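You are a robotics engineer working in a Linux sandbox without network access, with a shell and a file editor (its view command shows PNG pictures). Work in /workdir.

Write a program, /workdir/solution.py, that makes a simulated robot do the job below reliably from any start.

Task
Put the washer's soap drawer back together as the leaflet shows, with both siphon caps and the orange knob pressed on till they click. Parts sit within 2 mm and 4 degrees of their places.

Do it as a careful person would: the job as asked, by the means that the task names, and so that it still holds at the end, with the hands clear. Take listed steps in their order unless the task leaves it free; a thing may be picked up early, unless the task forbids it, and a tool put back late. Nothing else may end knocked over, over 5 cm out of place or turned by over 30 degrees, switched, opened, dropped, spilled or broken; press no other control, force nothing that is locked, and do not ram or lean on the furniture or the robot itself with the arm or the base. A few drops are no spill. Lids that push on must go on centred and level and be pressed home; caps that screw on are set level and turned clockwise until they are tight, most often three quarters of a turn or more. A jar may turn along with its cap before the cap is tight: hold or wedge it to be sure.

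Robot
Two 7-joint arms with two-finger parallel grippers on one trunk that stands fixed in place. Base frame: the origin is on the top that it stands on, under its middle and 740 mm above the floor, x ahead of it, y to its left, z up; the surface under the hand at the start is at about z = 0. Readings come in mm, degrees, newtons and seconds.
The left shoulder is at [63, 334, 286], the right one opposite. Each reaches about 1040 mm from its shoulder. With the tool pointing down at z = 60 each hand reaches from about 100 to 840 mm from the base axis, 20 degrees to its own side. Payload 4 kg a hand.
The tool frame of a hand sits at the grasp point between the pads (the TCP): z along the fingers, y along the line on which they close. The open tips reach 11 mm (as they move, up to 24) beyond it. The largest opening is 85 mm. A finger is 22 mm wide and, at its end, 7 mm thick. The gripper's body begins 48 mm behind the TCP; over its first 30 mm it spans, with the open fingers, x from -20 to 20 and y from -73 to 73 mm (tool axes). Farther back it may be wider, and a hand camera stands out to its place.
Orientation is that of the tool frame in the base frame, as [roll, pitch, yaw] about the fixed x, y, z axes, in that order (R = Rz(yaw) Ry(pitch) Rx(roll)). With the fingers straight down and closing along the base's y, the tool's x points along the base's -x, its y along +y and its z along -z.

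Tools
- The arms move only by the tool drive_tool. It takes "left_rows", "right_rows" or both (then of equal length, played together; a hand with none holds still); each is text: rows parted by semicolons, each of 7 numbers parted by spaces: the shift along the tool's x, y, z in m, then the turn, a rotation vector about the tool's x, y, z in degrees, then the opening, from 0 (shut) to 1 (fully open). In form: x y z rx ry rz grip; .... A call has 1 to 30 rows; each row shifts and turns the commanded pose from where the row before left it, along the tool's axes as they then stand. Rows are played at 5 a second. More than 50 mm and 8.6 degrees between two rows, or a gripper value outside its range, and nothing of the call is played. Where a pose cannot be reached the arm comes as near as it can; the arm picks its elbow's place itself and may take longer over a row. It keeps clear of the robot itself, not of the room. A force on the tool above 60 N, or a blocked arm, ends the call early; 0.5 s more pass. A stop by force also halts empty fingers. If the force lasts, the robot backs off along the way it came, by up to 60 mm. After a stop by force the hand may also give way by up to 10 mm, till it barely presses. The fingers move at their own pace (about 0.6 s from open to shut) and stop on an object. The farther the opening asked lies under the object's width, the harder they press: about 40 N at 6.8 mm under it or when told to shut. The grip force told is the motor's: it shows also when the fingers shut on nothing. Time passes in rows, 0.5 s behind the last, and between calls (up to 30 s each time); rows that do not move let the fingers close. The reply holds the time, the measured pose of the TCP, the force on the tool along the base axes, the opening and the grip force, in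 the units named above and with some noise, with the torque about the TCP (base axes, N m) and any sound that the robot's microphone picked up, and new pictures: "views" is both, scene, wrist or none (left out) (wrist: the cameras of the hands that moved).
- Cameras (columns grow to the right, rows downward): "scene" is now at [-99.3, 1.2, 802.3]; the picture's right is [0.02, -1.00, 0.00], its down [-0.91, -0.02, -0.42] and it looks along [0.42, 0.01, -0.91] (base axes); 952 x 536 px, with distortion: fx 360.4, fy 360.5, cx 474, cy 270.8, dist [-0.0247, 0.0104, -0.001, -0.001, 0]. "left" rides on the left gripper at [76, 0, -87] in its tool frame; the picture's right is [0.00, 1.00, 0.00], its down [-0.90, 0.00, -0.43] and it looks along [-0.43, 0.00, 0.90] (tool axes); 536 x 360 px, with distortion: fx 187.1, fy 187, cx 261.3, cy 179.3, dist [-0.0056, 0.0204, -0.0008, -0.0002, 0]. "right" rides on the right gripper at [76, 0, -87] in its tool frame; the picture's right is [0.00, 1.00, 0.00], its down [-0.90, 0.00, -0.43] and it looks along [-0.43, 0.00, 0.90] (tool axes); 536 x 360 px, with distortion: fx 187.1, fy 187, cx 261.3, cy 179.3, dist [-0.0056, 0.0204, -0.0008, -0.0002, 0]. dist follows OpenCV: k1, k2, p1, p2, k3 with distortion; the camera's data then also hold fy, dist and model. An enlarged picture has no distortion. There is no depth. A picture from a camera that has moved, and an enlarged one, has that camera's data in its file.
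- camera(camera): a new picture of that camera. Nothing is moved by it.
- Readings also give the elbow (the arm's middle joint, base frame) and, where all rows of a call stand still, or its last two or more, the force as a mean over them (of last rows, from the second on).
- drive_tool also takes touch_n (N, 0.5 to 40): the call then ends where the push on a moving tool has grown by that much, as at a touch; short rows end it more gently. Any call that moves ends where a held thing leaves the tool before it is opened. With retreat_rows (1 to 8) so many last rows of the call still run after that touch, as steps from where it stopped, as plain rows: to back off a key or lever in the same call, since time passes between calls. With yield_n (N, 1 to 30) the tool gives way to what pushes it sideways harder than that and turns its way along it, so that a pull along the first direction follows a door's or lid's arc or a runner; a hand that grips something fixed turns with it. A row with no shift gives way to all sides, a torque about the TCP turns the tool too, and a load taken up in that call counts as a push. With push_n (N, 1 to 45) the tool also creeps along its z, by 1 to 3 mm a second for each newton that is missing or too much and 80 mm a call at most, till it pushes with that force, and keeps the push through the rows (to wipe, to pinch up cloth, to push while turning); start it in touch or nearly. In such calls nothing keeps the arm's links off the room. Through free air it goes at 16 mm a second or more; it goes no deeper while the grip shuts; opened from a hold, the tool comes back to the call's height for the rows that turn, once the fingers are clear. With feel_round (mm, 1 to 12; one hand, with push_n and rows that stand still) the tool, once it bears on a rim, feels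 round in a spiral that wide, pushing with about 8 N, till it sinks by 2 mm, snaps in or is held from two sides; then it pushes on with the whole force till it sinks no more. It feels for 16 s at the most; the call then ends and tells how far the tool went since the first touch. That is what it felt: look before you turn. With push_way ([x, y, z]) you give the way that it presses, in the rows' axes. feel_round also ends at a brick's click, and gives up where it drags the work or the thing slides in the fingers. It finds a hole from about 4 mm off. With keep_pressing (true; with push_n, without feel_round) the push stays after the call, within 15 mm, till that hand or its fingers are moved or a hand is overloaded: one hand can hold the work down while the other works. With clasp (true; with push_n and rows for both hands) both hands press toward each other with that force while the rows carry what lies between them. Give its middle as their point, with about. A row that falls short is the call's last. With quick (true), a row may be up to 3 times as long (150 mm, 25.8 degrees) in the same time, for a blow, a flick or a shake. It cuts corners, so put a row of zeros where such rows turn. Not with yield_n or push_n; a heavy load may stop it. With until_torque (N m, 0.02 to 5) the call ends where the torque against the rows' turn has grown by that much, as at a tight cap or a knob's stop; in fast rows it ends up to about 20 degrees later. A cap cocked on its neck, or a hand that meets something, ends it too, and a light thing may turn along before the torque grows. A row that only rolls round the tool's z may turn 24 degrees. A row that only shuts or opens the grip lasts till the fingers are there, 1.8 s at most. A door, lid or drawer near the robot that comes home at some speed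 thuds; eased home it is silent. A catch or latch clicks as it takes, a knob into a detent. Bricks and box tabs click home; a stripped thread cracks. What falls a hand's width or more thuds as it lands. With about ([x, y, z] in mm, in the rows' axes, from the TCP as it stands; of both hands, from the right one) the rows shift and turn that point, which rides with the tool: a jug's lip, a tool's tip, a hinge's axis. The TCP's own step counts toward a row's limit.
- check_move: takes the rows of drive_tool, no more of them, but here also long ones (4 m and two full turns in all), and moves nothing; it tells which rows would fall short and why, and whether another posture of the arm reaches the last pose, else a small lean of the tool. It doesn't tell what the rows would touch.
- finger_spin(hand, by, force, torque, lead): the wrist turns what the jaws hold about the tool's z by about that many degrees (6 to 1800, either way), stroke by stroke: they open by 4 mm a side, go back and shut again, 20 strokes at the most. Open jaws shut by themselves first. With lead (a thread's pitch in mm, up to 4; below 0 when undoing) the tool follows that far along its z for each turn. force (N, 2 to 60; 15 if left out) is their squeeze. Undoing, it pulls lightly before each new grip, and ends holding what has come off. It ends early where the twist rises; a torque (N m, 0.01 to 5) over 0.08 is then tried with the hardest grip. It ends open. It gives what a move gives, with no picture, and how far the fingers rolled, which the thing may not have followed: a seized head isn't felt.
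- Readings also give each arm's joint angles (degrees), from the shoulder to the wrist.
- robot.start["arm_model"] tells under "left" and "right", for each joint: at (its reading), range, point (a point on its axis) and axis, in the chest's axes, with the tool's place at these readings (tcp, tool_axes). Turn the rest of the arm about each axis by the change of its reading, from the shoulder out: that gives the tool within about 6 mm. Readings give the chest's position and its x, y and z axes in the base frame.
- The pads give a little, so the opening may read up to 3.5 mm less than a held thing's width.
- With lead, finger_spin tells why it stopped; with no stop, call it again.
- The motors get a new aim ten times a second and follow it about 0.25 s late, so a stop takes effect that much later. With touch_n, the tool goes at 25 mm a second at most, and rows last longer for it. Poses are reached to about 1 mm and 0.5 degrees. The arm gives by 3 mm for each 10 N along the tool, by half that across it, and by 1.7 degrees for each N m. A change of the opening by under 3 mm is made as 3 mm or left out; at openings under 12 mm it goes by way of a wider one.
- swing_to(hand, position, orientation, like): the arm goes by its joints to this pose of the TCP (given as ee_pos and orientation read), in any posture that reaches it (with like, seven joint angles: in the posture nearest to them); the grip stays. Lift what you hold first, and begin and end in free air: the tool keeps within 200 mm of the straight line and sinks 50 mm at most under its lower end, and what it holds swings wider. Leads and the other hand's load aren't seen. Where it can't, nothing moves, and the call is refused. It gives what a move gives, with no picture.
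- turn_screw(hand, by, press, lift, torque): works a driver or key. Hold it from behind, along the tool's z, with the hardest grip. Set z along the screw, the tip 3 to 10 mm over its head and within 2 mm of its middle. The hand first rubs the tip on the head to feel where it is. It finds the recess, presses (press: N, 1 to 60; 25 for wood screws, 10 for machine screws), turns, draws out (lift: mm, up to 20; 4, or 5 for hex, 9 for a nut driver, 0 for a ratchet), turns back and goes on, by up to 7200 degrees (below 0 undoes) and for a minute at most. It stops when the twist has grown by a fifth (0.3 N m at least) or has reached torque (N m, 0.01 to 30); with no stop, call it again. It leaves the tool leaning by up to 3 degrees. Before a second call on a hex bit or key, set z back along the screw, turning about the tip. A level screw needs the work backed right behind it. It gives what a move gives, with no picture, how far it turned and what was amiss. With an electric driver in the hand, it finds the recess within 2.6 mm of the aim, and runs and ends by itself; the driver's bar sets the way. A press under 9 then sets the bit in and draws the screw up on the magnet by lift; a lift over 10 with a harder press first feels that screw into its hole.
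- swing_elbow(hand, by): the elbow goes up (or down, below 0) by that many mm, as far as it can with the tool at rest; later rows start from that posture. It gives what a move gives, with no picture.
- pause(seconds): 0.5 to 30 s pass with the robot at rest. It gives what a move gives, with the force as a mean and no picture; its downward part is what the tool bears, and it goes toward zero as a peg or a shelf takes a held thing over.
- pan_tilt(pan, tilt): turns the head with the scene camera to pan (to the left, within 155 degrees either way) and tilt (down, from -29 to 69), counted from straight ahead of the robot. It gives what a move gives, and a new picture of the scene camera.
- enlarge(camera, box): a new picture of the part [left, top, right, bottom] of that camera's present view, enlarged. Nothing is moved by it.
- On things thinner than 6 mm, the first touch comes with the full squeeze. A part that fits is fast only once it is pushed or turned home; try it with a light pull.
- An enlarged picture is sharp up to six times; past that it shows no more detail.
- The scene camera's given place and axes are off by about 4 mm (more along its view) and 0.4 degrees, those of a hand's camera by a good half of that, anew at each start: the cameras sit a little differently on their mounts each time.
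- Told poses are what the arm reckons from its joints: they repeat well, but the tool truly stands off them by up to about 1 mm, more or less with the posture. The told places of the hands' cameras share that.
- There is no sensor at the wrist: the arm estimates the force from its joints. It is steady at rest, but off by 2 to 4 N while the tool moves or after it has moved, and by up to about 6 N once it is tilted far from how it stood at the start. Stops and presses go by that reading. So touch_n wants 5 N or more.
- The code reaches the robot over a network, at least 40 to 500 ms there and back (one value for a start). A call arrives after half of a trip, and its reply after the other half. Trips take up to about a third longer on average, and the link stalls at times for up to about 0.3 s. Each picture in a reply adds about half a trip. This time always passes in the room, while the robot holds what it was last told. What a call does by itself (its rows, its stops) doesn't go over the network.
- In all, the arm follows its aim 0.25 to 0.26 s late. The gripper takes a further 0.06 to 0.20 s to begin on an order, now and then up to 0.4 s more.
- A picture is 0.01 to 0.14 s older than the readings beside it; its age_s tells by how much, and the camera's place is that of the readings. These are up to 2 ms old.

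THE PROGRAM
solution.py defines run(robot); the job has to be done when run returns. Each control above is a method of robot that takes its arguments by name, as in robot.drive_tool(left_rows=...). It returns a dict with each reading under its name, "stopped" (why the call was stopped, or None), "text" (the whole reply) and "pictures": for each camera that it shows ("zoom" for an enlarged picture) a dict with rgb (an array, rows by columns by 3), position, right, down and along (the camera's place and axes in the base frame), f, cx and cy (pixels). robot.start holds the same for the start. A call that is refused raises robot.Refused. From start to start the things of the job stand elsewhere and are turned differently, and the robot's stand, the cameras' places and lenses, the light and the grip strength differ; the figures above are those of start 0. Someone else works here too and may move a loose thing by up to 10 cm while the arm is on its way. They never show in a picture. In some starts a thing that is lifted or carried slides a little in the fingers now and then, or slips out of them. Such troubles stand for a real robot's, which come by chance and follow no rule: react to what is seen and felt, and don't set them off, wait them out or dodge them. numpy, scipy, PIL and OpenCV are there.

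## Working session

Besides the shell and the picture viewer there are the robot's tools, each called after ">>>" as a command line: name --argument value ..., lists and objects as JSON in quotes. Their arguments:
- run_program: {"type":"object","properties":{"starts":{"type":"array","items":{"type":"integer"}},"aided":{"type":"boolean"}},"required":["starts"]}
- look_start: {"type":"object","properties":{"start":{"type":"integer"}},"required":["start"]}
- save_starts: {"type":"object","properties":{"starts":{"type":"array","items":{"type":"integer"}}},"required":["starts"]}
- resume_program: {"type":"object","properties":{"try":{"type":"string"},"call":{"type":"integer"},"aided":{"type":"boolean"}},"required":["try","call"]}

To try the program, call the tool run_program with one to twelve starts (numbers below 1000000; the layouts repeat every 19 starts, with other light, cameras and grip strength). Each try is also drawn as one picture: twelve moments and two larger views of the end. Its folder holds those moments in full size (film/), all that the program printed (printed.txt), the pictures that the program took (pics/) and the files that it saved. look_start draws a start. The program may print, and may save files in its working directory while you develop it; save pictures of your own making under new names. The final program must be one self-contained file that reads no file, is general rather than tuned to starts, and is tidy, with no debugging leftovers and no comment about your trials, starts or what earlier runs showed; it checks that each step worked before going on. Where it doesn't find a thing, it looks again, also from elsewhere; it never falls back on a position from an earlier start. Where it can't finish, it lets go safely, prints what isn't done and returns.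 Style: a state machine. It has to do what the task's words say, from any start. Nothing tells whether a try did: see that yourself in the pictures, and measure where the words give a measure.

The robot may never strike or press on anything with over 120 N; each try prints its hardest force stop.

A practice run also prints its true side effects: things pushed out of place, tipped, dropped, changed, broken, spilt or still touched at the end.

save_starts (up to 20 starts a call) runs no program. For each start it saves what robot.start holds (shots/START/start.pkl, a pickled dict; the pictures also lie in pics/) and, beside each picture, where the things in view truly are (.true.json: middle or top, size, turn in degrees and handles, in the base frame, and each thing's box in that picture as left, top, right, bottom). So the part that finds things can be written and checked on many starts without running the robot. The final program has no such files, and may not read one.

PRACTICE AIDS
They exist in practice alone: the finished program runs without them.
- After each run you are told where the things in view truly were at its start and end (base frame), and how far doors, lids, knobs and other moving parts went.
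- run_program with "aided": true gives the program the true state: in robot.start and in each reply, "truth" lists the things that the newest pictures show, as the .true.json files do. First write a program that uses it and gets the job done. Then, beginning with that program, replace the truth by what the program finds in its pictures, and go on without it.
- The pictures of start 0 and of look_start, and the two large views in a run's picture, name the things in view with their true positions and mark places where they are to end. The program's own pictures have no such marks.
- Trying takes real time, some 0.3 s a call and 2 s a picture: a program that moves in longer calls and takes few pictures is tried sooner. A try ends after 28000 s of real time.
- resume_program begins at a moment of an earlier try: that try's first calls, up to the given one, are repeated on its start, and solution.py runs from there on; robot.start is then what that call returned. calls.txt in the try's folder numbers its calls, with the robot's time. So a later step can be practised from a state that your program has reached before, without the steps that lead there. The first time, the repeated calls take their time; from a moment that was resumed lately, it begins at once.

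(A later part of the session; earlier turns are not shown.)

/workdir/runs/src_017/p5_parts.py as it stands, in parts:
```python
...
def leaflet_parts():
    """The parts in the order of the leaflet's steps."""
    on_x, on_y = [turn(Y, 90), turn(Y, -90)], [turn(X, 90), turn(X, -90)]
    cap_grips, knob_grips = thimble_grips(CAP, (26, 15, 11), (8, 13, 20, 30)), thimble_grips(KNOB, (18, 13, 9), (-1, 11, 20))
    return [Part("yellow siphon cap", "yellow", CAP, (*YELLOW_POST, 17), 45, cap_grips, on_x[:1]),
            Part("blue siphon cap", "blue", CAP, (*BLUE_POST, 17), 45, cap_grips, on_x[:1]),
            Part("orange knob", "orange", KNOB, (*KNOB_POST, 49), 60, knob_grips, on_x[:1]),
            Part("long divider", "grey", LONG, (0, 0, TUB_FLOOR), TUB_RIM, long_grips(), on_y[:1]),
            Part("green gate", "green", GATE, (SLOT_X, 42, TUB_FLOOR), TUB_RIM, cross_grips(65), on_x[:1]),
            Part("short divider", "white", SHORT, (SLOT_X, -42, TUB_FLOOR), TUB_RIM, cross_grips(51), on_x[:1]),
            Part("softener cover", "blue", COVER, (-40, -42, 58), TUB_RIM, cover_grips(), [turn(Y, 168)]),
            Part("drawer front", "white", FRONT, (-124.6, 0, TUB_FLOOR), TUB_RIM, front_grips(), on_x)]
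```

>>> run_program --starts '[103,112,113,114,115,116,117,118,119,120,121,122]' --aided true

```text
start 103: the program ran to its end; ended at 1151 s after 594 calls; force stops 0; side effects: none; picture: runs/018_start103/film.png
truly, at the start (base frame, mm): long grey divider middle [320.0, 165.0, 34.0], turned -90.0 degrees; short white divider middle [365.0, 275.0, 34.0], turned -90.0 degrees; green liquid gate middle [265.0, 275.0, 41.0], turned -90.0 degrees; blue softener cover middle [362.0, -185.0, 23.0], turned -90.0 degrees; white drawer front middle [180.0, -236.0, 45.0], turned -115.0 degrees; blue siphon cap middle [344.0, -267.0, 19.0], turned 93.0 degrees; yellow siphon cap middle [464.0, -381.0, 15.0], turned -90.0 degrees; orange release knob middle [444.0, -275.0, 20.0], turned 179.0 degrees; soap drawer leaflet middle [579.0, -26.0, 133.0], turned -91.0 degrees; soap drawer tub middle [319.0, -10.0, 37.0], turned -90.0 degrees; green work board middle [320.0, -10.0, 12.0], turned -90.0 degrees
truly, at the end (base frame, mm): long grey divider middle [331.0, -10.0, 38.0], turned -90.0 degrees; short white divider middle [361.0, -52.0, 38.0], turned -90.0 degrees; green liquid gate middle [361.0, 32.0, 45.0], turned -90.0 degrees; blue softener cover middle [291.0, -52.0, 72.0], turned -90.0 degrees; white drawer front middle [203.0, -10.0, 48.0], turned -90.0 degrees; blue siphon cap middle [319.0, -52.0, 37.0], turned -179.0 degrees; yellow siphon cap middle [400.0, -52.0, 37.0], turned -169.0 degrees; orange release knob middle [405.0, 32.0, 60.0], turned -141.0 degrees
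blue siphon cap: it has been moved
blue siphon cap: laid down to be taken anew
orange knob: it slipped out of the fingers
The soap drawer is together.

start 112: the program ran to its end; ended at 851 s after 515 calls; force stops 0; side effects: none; picture: runs/018_start112/film.png
truly, at the start (base frame, mm): long grey divider middle [353.0, 292.0, 15.0], turned -143.0 degrees; short white divider middle [365.0, 375.0, 34.0], turned -90.0 degrees; green liquid gate middle [265.0, 375.0, 41.0], turned -90.0 degrees; blue softener cover middle [388.0, -78.0, 23.0], turned 116.0 degrees; white drawer front middle [222.0, -150.0, 45.0], turned -90.0 degrees; blue siphon cap middle [323.0, -193.0, 19.0], turned 37.0 degrees; yellow siphon cap middle [443.0, -178.0, 19.0], turned 0.0 degrees; orange release knob middle [352.0, -246.0, 20.0], turned 14.0 degrees; soap drawer tub middle [319.0, 90.0, 37.0], turned -90.0 degrees; soap drawer leaflet middle [583.0, 91.0, 133.0], turned -89.0 degrees; green work board middle [320.0, 90.0, 12.0], turned -90.0 degrees
truly, at the end (base frame, mm): long grey divider middle [330.0, 90.0, 38.0], turned -90.0 degrees; short white divider middle [360.0, 49.0, 38.0], turned -90.0 degrees; green liquid gate middle [360.0, 132.0, 45.0], turned -90.0 degrees; blue softener cover middle [290.0, 49.0, 72.0], turned -90.0 degrees; white drawer front middle [202.0, 91.0, 48.0], turned -90.0 degrees; blue siphon cap middle [318.0, 48.0, 37.0], turned -179.0 degrees; yellow siphon cap middle [399.0, 48.0, 37.0], turned 91.0 degrees; orange release knob middle [404.0, 132.0, 60.0], turned 2.0 degrees; navy hand towel middle [462.0, -746.0, 384.0], its own corners [[450.0, -548.0, 210.0], [454.0, -935.0, 219.0], [466.0, -946.0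, 212.0], [478.0, -568.0, 219.0]], 6% lying open
The soap drawer is together.

start 113: the program ran to its end; ended at 1182 s after 618 calls; force stops 0; side effects: none; picture: runs/018_start113/film.png
truly, at the start (base frame, mm): long grey divider middle [270.0, 265.0, 34.0], turned -90.0 degrees; short white divider middle [315.0, 375.0, 34.0], turned -90.0 degrees; green liquid gate middle [215.0, 375.0, 41.0], turned -90.0 degrees; blue softener cover middle [285.0, -103.0, 23.0], turned 90.0 degrees; white drawer front middle [172.0, -150.0, 45.0], turned -90.0 degrees; blue siphon cap middle [397.0, -165.0, 19.0], turned 139.0 degrees; yellow siphon cap middle [347.0, -316.0, 10.0], turned -173.0 degrees; orange release knob middle [239.0, -183.0, 20.0], turned -73.0 degrees; soap drawer leaflet middle [541.0, 67.0, 133.0], turned -92.0 degrees; soap drawer tub middle [269.0, 90.0, 37.0], turned -90.0 degrees; green work board middle [270.0, 90.0, 12.0], turned -90.0 degrees
truly, at the end (base frame, mm): long grey divider middle [281.0, 89.0, 38.0], turned -90.0 degrees; short white divider middle [311.0, 48.0, 38.0], turned -90.0 degrees; green liquid gate middle [311.0, 131.0, 45.0], turned -90.0 degrees; blue softener cover middle [241.0, 48.0, 72.0], turned -90.0 degrees; white drawer front middle [153.0, 90.0, 48.0], turned -90.0 degrees; yellow siphon cap middle [349.0, 47.0, 37.0], turned 157.0 degrees; orange release knob middle [355.0, 131.0, 60.0], turned -28.0 degrees; navy hand towel middle [412.0, -746.0, 384.0], its own corners [[400.0, -548.0, 210.0], [404.0, -935.0, 219.0], [416.0, -946.0, 212.0], [428.0, -568.0, 219.0]], 6% lying open
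yellow siphon cap: it slipped out of the fingers
yellow siphon cap: it has been moved
drawer front: it slipped out of the fingers
drawer front: it slipped out of the fingers
The soap drawer is together.

start 114: the program ran to its end; ended at 957 s after 545 calls; force stops 0; side effects: none; picture: runs/018_start114/film.png
truly, at the start (base frame, mm): long grey divider middle [320.0, 265.0, 34.0], turned -90.0 degrees; short white divider middle [365.0, 375.0, 34.0], turned -90.0 degrees; green liquid gate middle [265.0, 375.0, 41.0], turned -90.0 degrees; blue softener cover middle [362.0, -85.0, 23.0], turned -90.0 degrees; white drawer front middle [148.0, -148.0, 41.0], turned 109.0 degrees; blue siphon cap middle [339.0, -157.0, 19.0], turned 132.0 degrees; yellow siphon cap middle [402.0, -294.0, 10.0], turned 41.0 degrees; orange release knob middle [388.0, -227.0, 20.0], turned 60.0 degrees; soap drawer tub middle [319.0, 90.0, 37.0], turned -90.0 degrees; soap drawer leaflet middle [584.0, 101.0, 133.0], turned -91.0 degrees; green work board middle [320.0, 90.0, 12.0], turned -90.0 degrees
truly, at the end (base frame, mm): long grey divider middle [330.0, 89.0, 38.0], turned -90.0 degrees; short white divider middle [360.0, 47.0, 38.0], turned -90.0 degrees; green liquid gate middle [360.0, 131.0, 45.0], turned -90.0 degrees; blue softener cover middle [290.0, 48.0, 72.0], turned -90.0 degrees; white drawer front middle [202.0, 90.0, 48.0], turned -90.0 degrees; blue siphon cap middle [317.0, 48.0, 37.0], turned -180.0 degrees; yellow siphon cap middle [398.0, 47.0, 37.0], turned -87.0 degrees; orange release knob middle [404.0, 131.0, 60.0], turned -123.0 degrees; navy hand towel middle [462.0, -746.0, 384.0], its own corners [[450.0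, -548.0, 210.0], [454.0, -935.0, 219.0], [466.0, -946.0, 212.0], [478.0, -568.0, 219.0]], 6% lying open
orange knob: it slipped out of the fingers
The soap drawer is together.

start 115: the program ran to its end; ended at 699 s after 471 calls; force stops 0; side effects: none; picture: runs/018_start115/film.png
truly, at the start (base frame, mm): long grey divider middle [320.0, 215.0, 34.0], turned -90.0 degrees; short white divider middle [365.0, 325.0, 34.0], turned -90.0 degrees; green liquid gate middle [265.0, 325.0, 41.0], turned -90.0 degrees; blue softener cover middle [362.0, -135.0, 23.0], turned -90.0 degrees; white drawer front middle [222.0, -200.0, 45.0], turned -90.0 degrees; blue siphon cap middle [424.0, -358.0, 10.0], turned -94.0 degrees; yellow siphon cap middle [518.0, -335.0, 10.0], turned 172.0 degrees; orange release knob middle [377.0, -236.0, 20.0], turned 26.0 degrees; soap drawer leaflet middle [581.0, 54.0, 133.0], turned -92.0 degrees; soap drawer tub middle [319.0, 40.0, 37.0], turned -90.0 degrees; green work board middle [320.0, 40.0, 12.0], turned -90.0 degrees
truly, at the end (base frame, mm): long grey divider middle [330.0, 40.0, 38.0], turned -90.0 degrees; short white divider middle [360.0, -2.0, 38.0], turned -90.0 degrees; green liquid gate middle [359.0, 82.0, 45.0], turned -90.0 degrees; blue softener cover middle [290.0, -2.0, 72.0], turned -90.0 degrees; white drawer front middle [202.0, 40.0, 48.0], turned -90.0 degrees; blue siphon cap middle [317.0, -2.0, 37.0], turned 30.0 degrees; yellow siphon cap middle [398.0, -2.0, 37.0], turned -135.0 degrees; orange release knob middle [404.0, 82.0, 60.0], turned -5.0 degrees
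The soap drawer is together.

start 116: the program ran to its end; ended at 754 s after 492 calls; force stops 0; side effects: none; picture: runs/018_start116/film.png
truly, at the start (base frame, mm): long grey divider middle [320.0, 165.0, 34.0], turned -90.0 degrees; short white divider middle [365.0, 275.0, 34.0], turned -90.0 degrees; green liquid gate middle [265.0, 275.0, 41.0], turned -90.0 degrees; blue softener cover middle [362.0, -185.0, 23.0], turned -90.0 degrees; white drawer front middle [222.0, -250.0, 45.0], turned -90.0 degrees; blue siphon cap middle [315.0, -256.0, 19.0], turned 91.0 degrees; yellow siphon cap middle [352.0, -267.0, 19.0], turned 164.0 degrees; orange release knob middle [445.0, -311.0, 20.0], turned 126.0 degrees; soap drawer leaflet middle [590.0, -5.0, 133.0], turned -89.0 degrees; soap drawer tub middle [319.0, -10.0, 37.0], turned -90.0 degrees; green work board middle [320.0, -10.0, 12.0], turned -90.0 degrees
truly, at the end (base frame, mm): long grey divider middle [331.0, -10.0, 38.0], turned -90.0 degrees; short white divider middle [361.0, -52.0, 38.0], turned -90.0 degrees; green liquid gate middle [361.0, 32.0, 45.0], turned -90.0 degrees; blue softener cover middle [291.0, -51.0, 72.0], turned -90.0 degrees; white drawer front middle [204.0, -11.0, 48.0], turned -90.0 degrees; blue siphon cap middle [319.0, -52.0, 37.0], turned -180.0 degrees; yellow siphon cap middle [400.0, -52.0, 37.0], turned -91.0 degrees; orange release knob middle [405.0, 32.0, 60.0], turned 118.0 degrees
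The soap drawer is together.

start 117: the program ran to its end; ended at 906 s after 557 calls; force stops 0; side effects: none; picture: runs/018_start117/film.png
truly, at the start (base frame, mm): long grey divider middle [272.0, 251.0, 15.0], turned -82.0 degrees; short white divider middle [315.0, 325.0, 34.0], turned -90.0 degrees; green liquid gate middle [215.0, 325.0, 41.0], turned -90.0 degrees; blue softener cover middle [376.0, -157.0, 23.0], turned -173.0 degrees; white drawer front middle [172.0, -200.0, 45.0], turned -90.0 degrees; blue siphon cap middle [341.0, -298.0, 19.0], turned -165.0 degrees; yellow siphon cap middle [388.0, -351.0, 10.0], turned 142.0 degrees; orange release knob middle [243.0, -315.0, 20.0], turned 17.0 degrees; soap drawer leaflet middle [540.0, 47.0, 133.0], turned -90.0 degrees; soap drawer tub middle [269.0, 40.0, 37.0], turned -90.0 degrees; green work board middle [270.0, 40.0, 12.0], turned -90.0 degrees
truly, at the end (base frame, mm): long grey divider middle [281.0, 39.0, 38.0], turned -90.0 degrees; short white divider middle [311.0, -3.0, 38.0], turned -90.0 degrees; green liquid gate middle [311.0, 81.0, 45.0], turned -90.0 degrees; blue softener cover middle [241.0, -2.0, 72.0], turned -90.0 degrees; white drawer front middle [153.0, 39.0, 48.0], turned -90.0 degrees; blue siphon cap middle [269.0, -3.0, 37.0], turned 180.0 degrees; yellow siphon cap middle [350.0, -3.0, 37.0], turned 179.0 degrees; orange release knob middle [355.0, 81.0, 60.0], turned -2.0 degrees
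drawer front: it slipped out of the fingers
The soap drawer is together.

start 118: the program ran to its end; ended at 737 s after 486 calls; force stops 0; side effects: none; picture: runs/018_start118/film.png
truly, at the start (base frame, mm): long grey divider middle [320.0, 265.0, 34.0], turned -90.0 degrees; short white divider middle [365.0, 375.0, 34.0], turned -90.0 degrees; green liquid gate middle [265.0, 375.0, 41.0], turned -90.0 degrees; blue softener cover middle [362.0, -85.0, 23.0], turned -90.0 degrees; white drawer front middle [117.0, -149.0, 36.0], turned -91.0 degrees; blue siphon cap middle [512.0, -242.0, 10.0], turned -163.0 degrees; yellow siphon cap middle [443.0, -183.0, 19.0], turned -118.0 degrees; orange release knob middle [368.0, -306.0, 11.0], turned 119.0 degrees; soap drawer tub middle [319.0, 90.0, 37.0], turned -90.0 degrees; soap drawer leaflet middle [590.0, 90.0, 133.0], turned -90.0 degrees; green work board middle [320.0, 90.0, 12.0], turned -90.0 degrees
truly, at the end (base frame, mm): long grey divider middle [331.0, 90.0, 38.0], turned -90.0 degrees; short white divider middle [361.0, 48.0, 38.0], turned -90.0 degrees; green liquid gate middle [360.0, 132.0, 45.0], turned -90.0 degrees; blue softener cover middle [291.0, 48.0, 72.0], turned -90.0 degrees; white drawer front middle [203.0, 89.0, 48.0], turned -90.0 degrees; yellow siphon cap middle [400.0, 48.0, 37.0], turned -180.0 degrees; orange release knob middle [404.0, 132.0, 60.0], turned 112.0 degrees; navy hand towel middle [462.0, -746.0, 384.0], its own corners [[450.0, -548.0, 210.0], [454.0, -935.0, 219.0], [467.0, -946.0, 212.0], [478.0, -568.0, 219.0]], 6% lying open
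The soap drawer is together.

start 119: the program ran to its end; ended at 926 s after 518 calls; force stops 0; side effects: none; picture: runs/018_start119/film.png
truly, at the start (base frame, mm): long grey divider middle [320.0, 265.0, 34.0], turned -90.0 degrees; short white divider middle [365.0, 375.0, 34.0], turned -90.0 degrees; green liquid gate middle [265.0, 375.0, 41.0], turned -90.0 degrees; blue softener cover middle [362.0, -85.0, 23.0], turned -90.0 degrees; white drawer front middle [129.0, -155.0, 41.0], turned -42.0 degrees; blue siphon cap middle [348.0, -226.0, 19.0], turned -139.0 degrees; yellow siphon cap middle [279.0, -246.0, 19.0], turned 11.0 degrees; orange release knob middle [427.0, -229.0, 20.0], turned 2.0 degrees; soap drawer leaflet middle [584.0, 56.0, 133.0], turned -93.0 degrees; soap drawer tub middle [319.0, 90.0, 37.0], turned -90.0 degrees; green work board middle [320.0, 90.0, 12.0], turned -90.0 degrees
truly, at the end (base frame, mm): long grey divider middle [329.0, 90.0, 38.0], turned -90.0 degrees; short white divider middle [359.0, 48.0, 38.0], turned -90.0 degrees; green liquid gate middle [360.0, 132.0, 45.0], turned -90.0 degrees; blue softener cover middle [290.0, 49.0, 72.0], turned -90.0 degrees; white drawer front middle [202.0, 90.0, 48.0], turned -90.0 degrees; yellow siphon cap middle [398.0, 48.0, 37.0], turned -89.0 degrees; orange release knob middle [403.0, 132.0, 60.0], turned -1.0 degrees; navy hand towel middle [462.0, -746.0, 384.0], its own corners [[450.0, -548.0, 210.0], [454.0, -935.0, 219.0], [466.0, -946.0, 212.0], [478.0, -568.0, 219.0]], 6% lying open
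blue siphon cap: it has been moved
The soap drawer is together.

start 120: the program ran to its end; ended at 935 s after 544 calls; force stops 0; side effects: none; picture: runs/018_start120/film.png
truly, at the start (base frame, mm): long grey divider middle [320.0, 265.0, 34.0], turned -90.0 degrees; short white divider middle [365.0, 375.0, 34.0], turned -90.0 degrees; green liquid gate middle [265.0, 375.0, 41.0], turned -90.0 degrees; blue softener cover middle [362.0, -85.0, 23.0], turned -90.0 degrees; white drawer front middle [222.0, -150.0, 45.0], turned -90.0 degrees; blue siphon cap middle [394.0, -308.0, 10.0], turned 75.0 degrees; yellow siphon cap middle [417.0, -254.0, 19.0], turned 89.0 degrees; orange release knob middle [288.0, -264.0, 20.0], turned 62.0 degrees; soap drawer tub middle [319.0, 90.0, 37.0], turned -90.0 degrees; soap drawer leaflet middle [590.0, 90.0, 133.0], turned -90.0 degrees; green work board middle [320.0, 90.0, 12.0], turned -90.0 degrees
truly, at the end (base frame, mm): long grey divider middle [330.0, 89.0, 38.0], turned -90.0 degrees; short white divider middle [360.0, 48.0, 38.0], turned -90.0 degrees; green liquid gate middle [361.0, 131.0, 45.0], turned -90.0 degrees; blue softener cover middle [291.0, 48.0, 72.0], turned -90.0 degrees; white drawer front middle [202.0, 90.0, 48.0], turned -90.0 degrees; yellow siphon cap middle [399.0, 48.0, 37.0], turned -90.0 degrees; orange release knob middle [404.0, 132.0, 60.0], turned 48.0 degrees; navy hand towel middle [462.0, -746.0, 384.0], its own corners [[450.0, -548.0, 210.0], [454.0, -935.0, 219.0], [466.0, -946.0, 212.0], [478.0, -568.0, 219.0]], 6% lying open
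softener cover: it has been moved
drawer front: it slipped out of the fingers
The soap drawer is together.

start 121: the program ran to its end; ended at 1132 s after 577 calls; force stops 0; side effects: none; picture: runs/018_start121/film.png
truly, at the start (base frame, mm): long grey divider middle [355.0, 185.0, 22.0], turned 68.0 degrees; short white divider middle [365.0, 325.0, 34.0], turned -90.0 degrees; green liquid gate middle [265.0, 325.0, 41.0], turned -90.0 degrees; blue softener cover middle [362.0, -135.0, 23.0], turned -90.0 degrees; white drawer front middle [244.0, -287.0, 45.0], turned -94.0 degrees; blue siphon cap middle [433.0, -344.0, 10.0], turned -113.0 degrees; yellow siphon cap middle [472.0, -271.0, 15.0], turned 8.0 degrees; orange release knob middle [326.0, -314.0, 20.0], turned 146.0 degrees; soap drawer leaflet middle [582.0, 26.0, 133.0], turned -91.0 degrees; soap drawer tub middle [319.0, 40.0, 37.0], turned -90.0 degrees; green work board middle [320.0, 40.0, 12.0], turned -90.0 degrees
truly, at the end (base frame, mm): long grey divider middle [331.0, 40.0, 38.0], turned -90.0 degrees; short white divider middle [361.0, -2.0, 38.0], turned -90.0 degrees; green liquid gate middle [361.0, 81.0, 45.0], turned 90.0 degrees; blue softener cover middle [291.0, -2.0, 72.0], turned -90.0 degrees; white drawer front middle [203.0, 39.0, 48.0], turned -90.0 degrees; blue siphon cap middle [319.0, -2.0, 37.0], turned 180.0 degrees; yellow siphon cap middle [400.0, -2.0, 37.0], turned -91.0 degrees; orange release knob middle [405.0, 82.0, 60.0], turned 136.0 degrees
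yellow siphon cap: laid down to be taken anew
green gate: it slipped out of the fingers
The soap drawer is together.

start 122: the program ran to its end; ended at 722 s after 490 calls; force stops 0; side effects: none; picture: runs/018_start122/film.png
truly, at the start (base frame, mm): long grey divider middle [320.0, 165.0, 34.0], turned -90.0 degrees; short white divider middle [365.0, 275.0, 34.0], turned -90.0 degrees; green liquid gate middle [265.0, 275.0, 41.0], turned -90.0 degrees; blue softener cover middle [362.0, -185.0, 23.0], turned -90.0 degrees; white drawer front middle [180.0, -236.0, 45.0], turned -115.0 degrees; blue siphon cap middle [344.0, -267.0, 19.0], turned 93.0 degrees; yellow siphon cap middle [464.0, -381.0, 15.0], turned -90.0 degrees; orange release knob middle [444.0, -275.0, 20.0], turned 179.0 degrees; soap drawer leaflet middle [579.0, -26.0, 133.0], turned -91.0 degrees; soap drawer tub middle [319.0, -10.0, 37.0], turned -90.0 degrees; green work board middle [320.0, -10.0, 12.0], turned -90.0 degrees
truly, at the end (base frame, mm): long grey divider middle [331.0, -11.0, 38.0], turned -90.0 degrees; short white divider middle [361.0, -52.0, 38.0], turned -90.0 degrees; green liquid gate middle [361.0, 31.0, 45.0], turned -90.0 degrees; blue softener cover middle [291.0, -52.0, 72.0], turned -90.0 degrees; white drawer front middle [202.0, -11.0, 48.0], turned -90.0 degrees; blue siphon cap middle [318.0, -52.0, 37.0], turned 179.0 degrees; yellow siphon cap middle [399.0, -53.0, 37.0], turned -169.0 degrees; orange release knob middle [404.0, 31.0, 60.0], turned 166.0 degrees
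The soap drawer is together.
```

```bash
cd /workdir && cat seg.sh al.sh; ./seg.sh 18 113 505 560 190; echo; ./seg.sh 18 117 478 500 190
```

```text
#!/bin/bash
# seg.sh run start from to [width]
awk -v a=$3 -v b=$4 '{n=substr($2,2)+0; if ($2 !~ /^#/ || (n>=a && n<=b)) print}' runs/$(printf %03d $1)_start$2/log.txt | grep -vE "anchor|RECOVER|LOCATE|INSPECT|CHOOSE" | sed -E 's/ +/ /g; s/drift \[[^]]*\]//; s/stopped( in row [0-9]+)? \((left|right) hand\): //; s/the force on the tool changed by as m[a-z]*/touch/; s/; the commanded[a-z ]*//' | cut -c1-${5:-190}
#!/bin/bash
# al.sh run start from to hand
python3 - "$@" <<'P'
import sys,re
r,s,a,b,h=sys.argv[1:6]
for l in open('/workdir/runs/%03d_start%s/all.txt'%(int(r),s)):
    if l[0]=='#': n=int(l[1:].split()[0]);head=' '.join(l.split()[:3])
    elif int(a)<=n<=int(b) and l.strip()[0] in h: print(head,l.strip() if len(sys.argv)>6 else re.sub(r'q \[.*?\] ','',l.strip()))
P
 948.3 #508 measure drawer front sup 0.82 [1039, -408] mid [ 172.41 -149.73 44.71] rot [ 0.07 -0.9 -0.03] 
 948.3 #508 pick left cost 7.7 grip [ 0. 0. 84.28 127.28 -127.28 0. ] 14 True skew [0. 0. 0.] open 28 slant 1 cpu 1
 955.3 #511 pre sup 0.91 n 261 chg [ 0.1 0.34 -0.05 0. 0.04 0.05] 
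 955.3 #511 TAKE drawer front
 958.3 #513 pre sup 0.94 n 254 chg [ 0.06 -0.3 -0.04 0.01 0.04 0.01] 
 965.6 #516 > drive_tool left {} the held thing left the tool; the comman [] p [174.5, -150.4, 109.5] F [-1.9, 1.6, -0.3] w 0.0
 965.6 #516 !! SETBACK it slipped out of the fingers
 975.2 #520 at {'drawer': ([171, -150, 45], [171.0, -150.0, 45.0])}
 990.2 #527 measure drawer front sup 0.82 [1051, 707, -393, -358] mid [ 171.7 -149.79 44.77] rot [ 0.04 -0.86 -0.04] 
 990.2 #527 pick right cost 8.1 grip [ 0. 25. 79.78 127.28 127.28 0. ] 14 True skew [0. 0. 0.] open 28 slant 1 cpu 1
1004.3 #532 pre sup 0.88 n 278 chg [-0.06 0.49 -0.05 -0.01 0.02 -0.05] 
1004.3 #532 TAKE drawer front
1007.4 #534 pre sup 0.84 n 241 chg [-0.22 -0. -0.1 -0.01 0.03 -0.04] 
1018.4 #539 > drive_tool right {} the held thing left the tool; the comma [] p [174.7, -123.3, 179.0] F [1.8, 0.6, 1.4] w 0.0
1018.4 #539 !! SETBACK it slipped out of the fingers
1022.1 #541 at {'drawer': ([115, -143, 17], [114.0, -143.0, 19.0])}
1043.8 #551 measure drawer front sup 0.85 [1255, 977, 465, 403] mid [ 115.22 -142.61 19.36] rot [ 9.05 -99.73 7.52] 
1043.8 #551 pick left cost 17.8 grip [ 10.54 25. 36. 69.28 -69.28 -69.28] 72 False skew [0. 0. 0.] open 85 slant 10 cpu 3
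1061.0 #556 pre sup 0.98 n 286 chg [-0.23 0.12 -0.03 -0.06 -0.01 0.01] 
1061.0 #556 TAKE drawer front
1064.1 #558 pre sup 0.99 n 260 chg [-0.15 -0.08 -0.06 -0.03 -0. -0.02] 

 769.6 #481 pre sup 0.90 n 264 chg [ 0.57 1.38 -0.02 0. 0.03 0.08] 
 769.6 #481 TAKE drawer front
 772.1 #483 pre sup 0.89 n 257 chg [-0.28 0.13 -0.01 0.01 0.03 0.01] 
 780.0 #487 > drive_tool left {} the held thing left the tool; the comman [] p [175.7, -198.5, 144.8] F [1.1, 0.8, -0.3] w 0.0
 780.0 #487 !! SETBACK it slipped out of the fingers
 786.4 #490 at {'drawer': ([146, -200, 26], [147.0, -200.0, 26.0])}
 800.6 #497 measure drawer front sup 0.77 [1143, 806, 80, 275] mid [ 147.09 -200.23 25.22] rot [ -0.08 -85.95 -0.08] 
 800.6 #497 pick left cost 15.1 grip [ 10.54 25. 36. 69.28 -69.28 -69.28] 72 False skew [0. 0. 0.] open 85 slant 4 cpu 2
```

```bash
cd /workdir && ./seg.sh 18 122 440 490 190; ./seg.sh 18 103 545 570 190; grep -l "BACK_OUT" runs/01[2-8]_start*/log.txt | xargs grep -h BACK_OUT | awk '{print $4,$5}' | sort | uniq -c
```

```text
 660.9 #441 CARRY drawer front
 668.4 #444 ALIGN drawer front
 669.1 #448 load sup 0.90 n 752 chg [ 0.1 0.36 -0.89 -0.65 0.02 -0.1 ]  vs grip [ 0.19 0.22 0.67 -0.56 -0.09 -0.04] w 13.6 
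 673.8 #455 load sup 0.85 n 782 chg [ 0.1 -0.04 0.24 -0.98 -0.06 -0.12]  vs grip [ 0.31 -0.06 0.9 -1.54 -0.15 -0.16] w 13.6 
 678.1 #460 off [-0. -0.31 60.21 -0.16 -0.15 -0.22] yaw 0
 678.1 #460 INSERT drawer front
 680.4 #461 > drive_tool left {'touch_n': 8.0} touch [] p [205.0, 14.6, 144.8] F [0.0, 1.0, 2.4] w 13.6
 680.4 #461 off [-0.1 -0.25 51.83 0.24 -0.25 -0.32] yaw 0
 680.4 #461 BACK_OUT drawer front
 681.5 #462 ALIGN drawer front
 682.3 #466 load sup 0.94 n 794 chg [-0.24 1.11 0.58 1.64 -0.05 -0. ]  vs grip [ 0.07 1.43 1.49 0.09 -0.19 -0.16] w 13.6 
 688.9 #474 off [-0.81 -0.23 59.91 0.09 0.11 0.19] yaw 0
 688.9 #474 INSERT drawer front
 698.8 #476 > drive_tool left {'touch_n': 8.0} touch [] p [206.4, 14.4, 93.4] F [-0.3, 0.6, 3.7] w 13.6
 698.8 #476 off [-0.51 -0.44 -0.09 0.09 0.11 0.19] yaw 0
 698.8 #476 RELEASE drawer front
 703.9 #479 CHECK drawer front
 703.9 #482 check sup 0.97 n 713 chg [-0.1 -0.26 -0.75 0.08 -0.67 0. ] True
 703.9 #482 REVIEW 
 721.9 #490 check sup 0.74 n 661 chg [-0.09 -0.23 1.13 -0.5 0.18 -0.1 ] True
 721.9 #490 check sup 0.00 n 0 chg [0. 0. 0. 0. 0. 0.] None
 721.9 #490 check sup 0.88 n 674 chg [ 0.14 0.02 0.34 -0.09 -0.48 0.11] True
 721.9 #490 check sup 0.87 n 587 chg [ 0.54 -0.18 0.58 -0.13 -0.09 -0. ] True
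 721.9 #490 check sup 0.95 n 394 chg [ 0.52 -0.42 0.78 0.07 -0.65 -0.33] True
 721.9 #490 check sup 1.00 n 131 chg [ 0.36 0.09 0.99 -0.36 0.28 -0.15] True
 721.9 #490 check sup 0.94 n 1243 chg [ 0.18 -0.09 -0.18 0.27 -0.06 0.04] True
 721.9 #490 check sup 0.96 n 722 chg [-0.54 -0.38 -0.92 0.1 0.15 0.07] True
 721.9 #490 END real 1081 cpu 71 mem 242
1077.0 #546 load sup 0.93 n 766 chg [ 0.87 0.5 0.18 -0.42 -0.05 -0.05]  vs grip [ 0.64 0.39 -0.01 -0.25 -0.04 -0.1 ] w 13.5 
1084.4 #553 load sup 0.83 n 802 chg [-0.13 1.16 -0.5 0.57 -0.1 0.11]  vs grip [ 0.54 1.7 -0.51 0.32 -0.14 0.01] w 13.5 
1089.6 #556 off [-0.1 -0.35 60.1 -0.17 0.07 0.21] yaw -0
1089.6 #556 INSERT drawer front
1092.2 #557 > drive_tool left {'touch_n': 8.0} touch [] p [208.1, 14.7, 143.6] F [0.9, 0.5, 0.1] w 13.5
1092.2 #557 off [ 0.1 -0.61 52.26 -0.07 0.07 0.21] yaw -0
1092.2 #557 BACK_OUT drawer front
1093.6 #558 ALIGN drawer front
1094.7 #562 load sup 0.94 n 807 chg [-0.14 -1.84 0.56 0.04 -0.11 -0.03]  vs grip [ 0.43 -0.14 0.06 0.36 -0.24 -0.02] w 13.5 
      1 blue siphon
      7 drawer front
      1 green gate
      1 long divider
      1 short divider
```

```bash
cd /workdir && for f in runs/01[2578]_start*/log.txt; do awk -v f=$f '/INSERT drawer/{s=1;printf "%s ", substr(f,6,12)} s&&/ off /{sub(/.*off/,"");sub(/yaw.*/,"");gsub(/ +/," ");print;s=0}' $f; done | awk '{gsub(/[][]/,"");print}' | awk '{printf "%s x%.2f z%.0f ry%.2f | ", $1,$2,$4,$6; if (NR%4==0) print ""}'; echo; cat runs/01[2578]_start*/printed.txt | grep -E "slipped|left the tool" | sort | uniq -c
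```

```text
012_start0/l x-1.12 z0 ry-0.10 | 012_start1/l x-0.22 z0 ry-0.11 | 012_start11/ x-0.90 z-0 ry0.12 | 012_start12/ x0.35 z-0 ry-0.06 | 
012_start13/ x-0.15 z0 ry0.15 | 012_start15/ x0.35 z0 ry-0.25 | 012_start17/ x0.06 z-1 ry0.14 | 012_start18/ x-0.80 z-0 ry0.16 | 
012_start7/l x0.68 z50 ry-0.25 | 012_start7/l x-0.21 z0 ry0.23 | 012_start8/l x0.20 z51 ry-0.25 | 012_start8/l x0.17 z52 ry0.03 | 
012_start8/l x0.91 z52 ry0.14 | 012_start8/l x0.09 z0 ry-0.27 | 012_start9/l x-0.58 z0 ry-0.12 | 015_start1/l x-0.91 z-0 ry-0.15 | 
015_start12/ x0.52 z0 ry0.05 | 015_start14/ x0.89 z-0 ry-0.12 | 015_start16/ x-0.49 z-1 ry-0.20 | 015_start2/l x-0.82 z0 ry0.01 | 
015_start4/l x-0.59 z-0 ry-0.18 | 015_start5/l x-0.37 z0 ry0.09 | 015_start6/l x-0.56 z-0 ry-0.39 | 015_start7/l x-0.12 z0 ry0.12 | 
017_start100 x0.67 z52 ry-0.07 | 017_start100 x-1.07 z-0 ry0.33 | 017_start101 x-0.24 z-0 ry-0.03 | 017_start102 x0.44 z0 ry-0.44 | 
017_start104 x-0.26 z-0 ry-0.41 | 017_start105 x0.38 z0 ry-0.18 | 017_start106 x0.12 z-0 ry-0.16 | 017_start107 x-0.02 z-0 ry0.00 | 
017_start108 x0.41 z-1 ry0.01 | 017_start109 x0.64 z-1 ry-0.24 | 017_start110 x0.06 z-1 ry-0.36 | 017_start111 x0.28 z0 ry-0.35 | 
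018_start103 x0.10 z52 ry0.07 | 018_start103 x-0.63 z-0 ry-0.13 | 018_start112 x-0.48 z0 ry-0.09 | 018_start113 x-0.05 z-0 ry0.07 | 
018_start114 x-0.95 z-0 ry-0.46 | 018_start115 x-1.62 z-0 ry0.03 | 018_start116 x0.65 z0 ry-0.12 | 018_start117 x0.05 z-1 ry0.04 | 
018_start118 x-0.29 z0 ry-0.33 | 018_start119 x-1.54 z0 ry-0.19 | 018_start120 x-0.10 z-0 ry-0.13 | 018_start121 x0.07 z-0 ry0.13 | 
018_start122 x-0.10 z52 ry-0.25 | 018_start122 x-0.51 z-0 ry0.11 | 
      4 blue siphon cap: it slipped out of the fingers
      5 drawer front: it slipped out of the fingers
      3 green gate: it slipped out of the fingers
      3 long divider: it slipped out of the fingers
      3 orange knob: it slipped out of the fingers
      3 short divider: it slipped out of the fingers
      1 softener cover: a swing was stopped: stopped (right hand): the held thing left the tool; the commanded pose is now the measured one
      2 softener cover: it slipped out of the fingers
      1 yellow siphon cap: it slipped out of the fingers
```

```bash
cd /workdir && sed -i 's/(-124.6, 0, TUB_FLOOR)/(-124.8, 0, TUB_FLOOR)/' src/p5_parts.py && ./build.sh dev cfg_drop.py && cat dl.sh && cp -r src runs/src_019
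```

```text
  2345  13931 117365 solution.py
#!/bin/bash
# dl.sh run : per part outcome after drops
python3 - $1 <<'P'
import glob,re,sys
for d in sorted(glob.glob('/workdir/runs/%03d_start*'%int(sys.argv[1])),key=lambda d:int(d.split('start')[-1])):
    L=open(d+'/log.txt').read().split('\n');ev={};st=part=None
    for l in L:
        m=re.match(r' *[\d.]+ #(\d+) ([A-Z_]+) (.*)',l)
        if m:
            st,part=m[2],m[3].split(' ')[0]
            if st in('SEARCH','BACK_OUT','DRAG'): ev.setdefault(part,[]).append(st[0]+m[1])
        m=re.match(r' *[\d.]+ #(\d+) +(!! SETBACK|!! GIVEUP|INDUCED|pick|Traceback)(.*)',l)
        if m:
            k=m[2]
            if k=='pick': t='rough' if 'skew [0. 0. 0.]' not in l else None
            elif k=='INDUCED': t='drop'
            elif k=='!! SETBACK': t=None if ev.get(part,[''])[-1]=='drop' else '%s#%s:%s'%(st.lower(),m[1],m[3].replace(' it ','').replace(' the ',' ').strip()[:22])
            else: t=k
            if t: ev.setdefault(part,[]).append(t)
    print('==',d.split('start')[-1],L[-2][:40],'| clean:',' '.join(p+'*'*(len(e)>1) for p,e in ev.items() if e[0]=='drop' and not any(':' in x or 'rough' in x for x in e)))
    for p,e in ev.items():
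        if e[0]!='drop' or any(':' in x or 'rough' in x for x in e): print('   ',p,' '.join(e))
P
```

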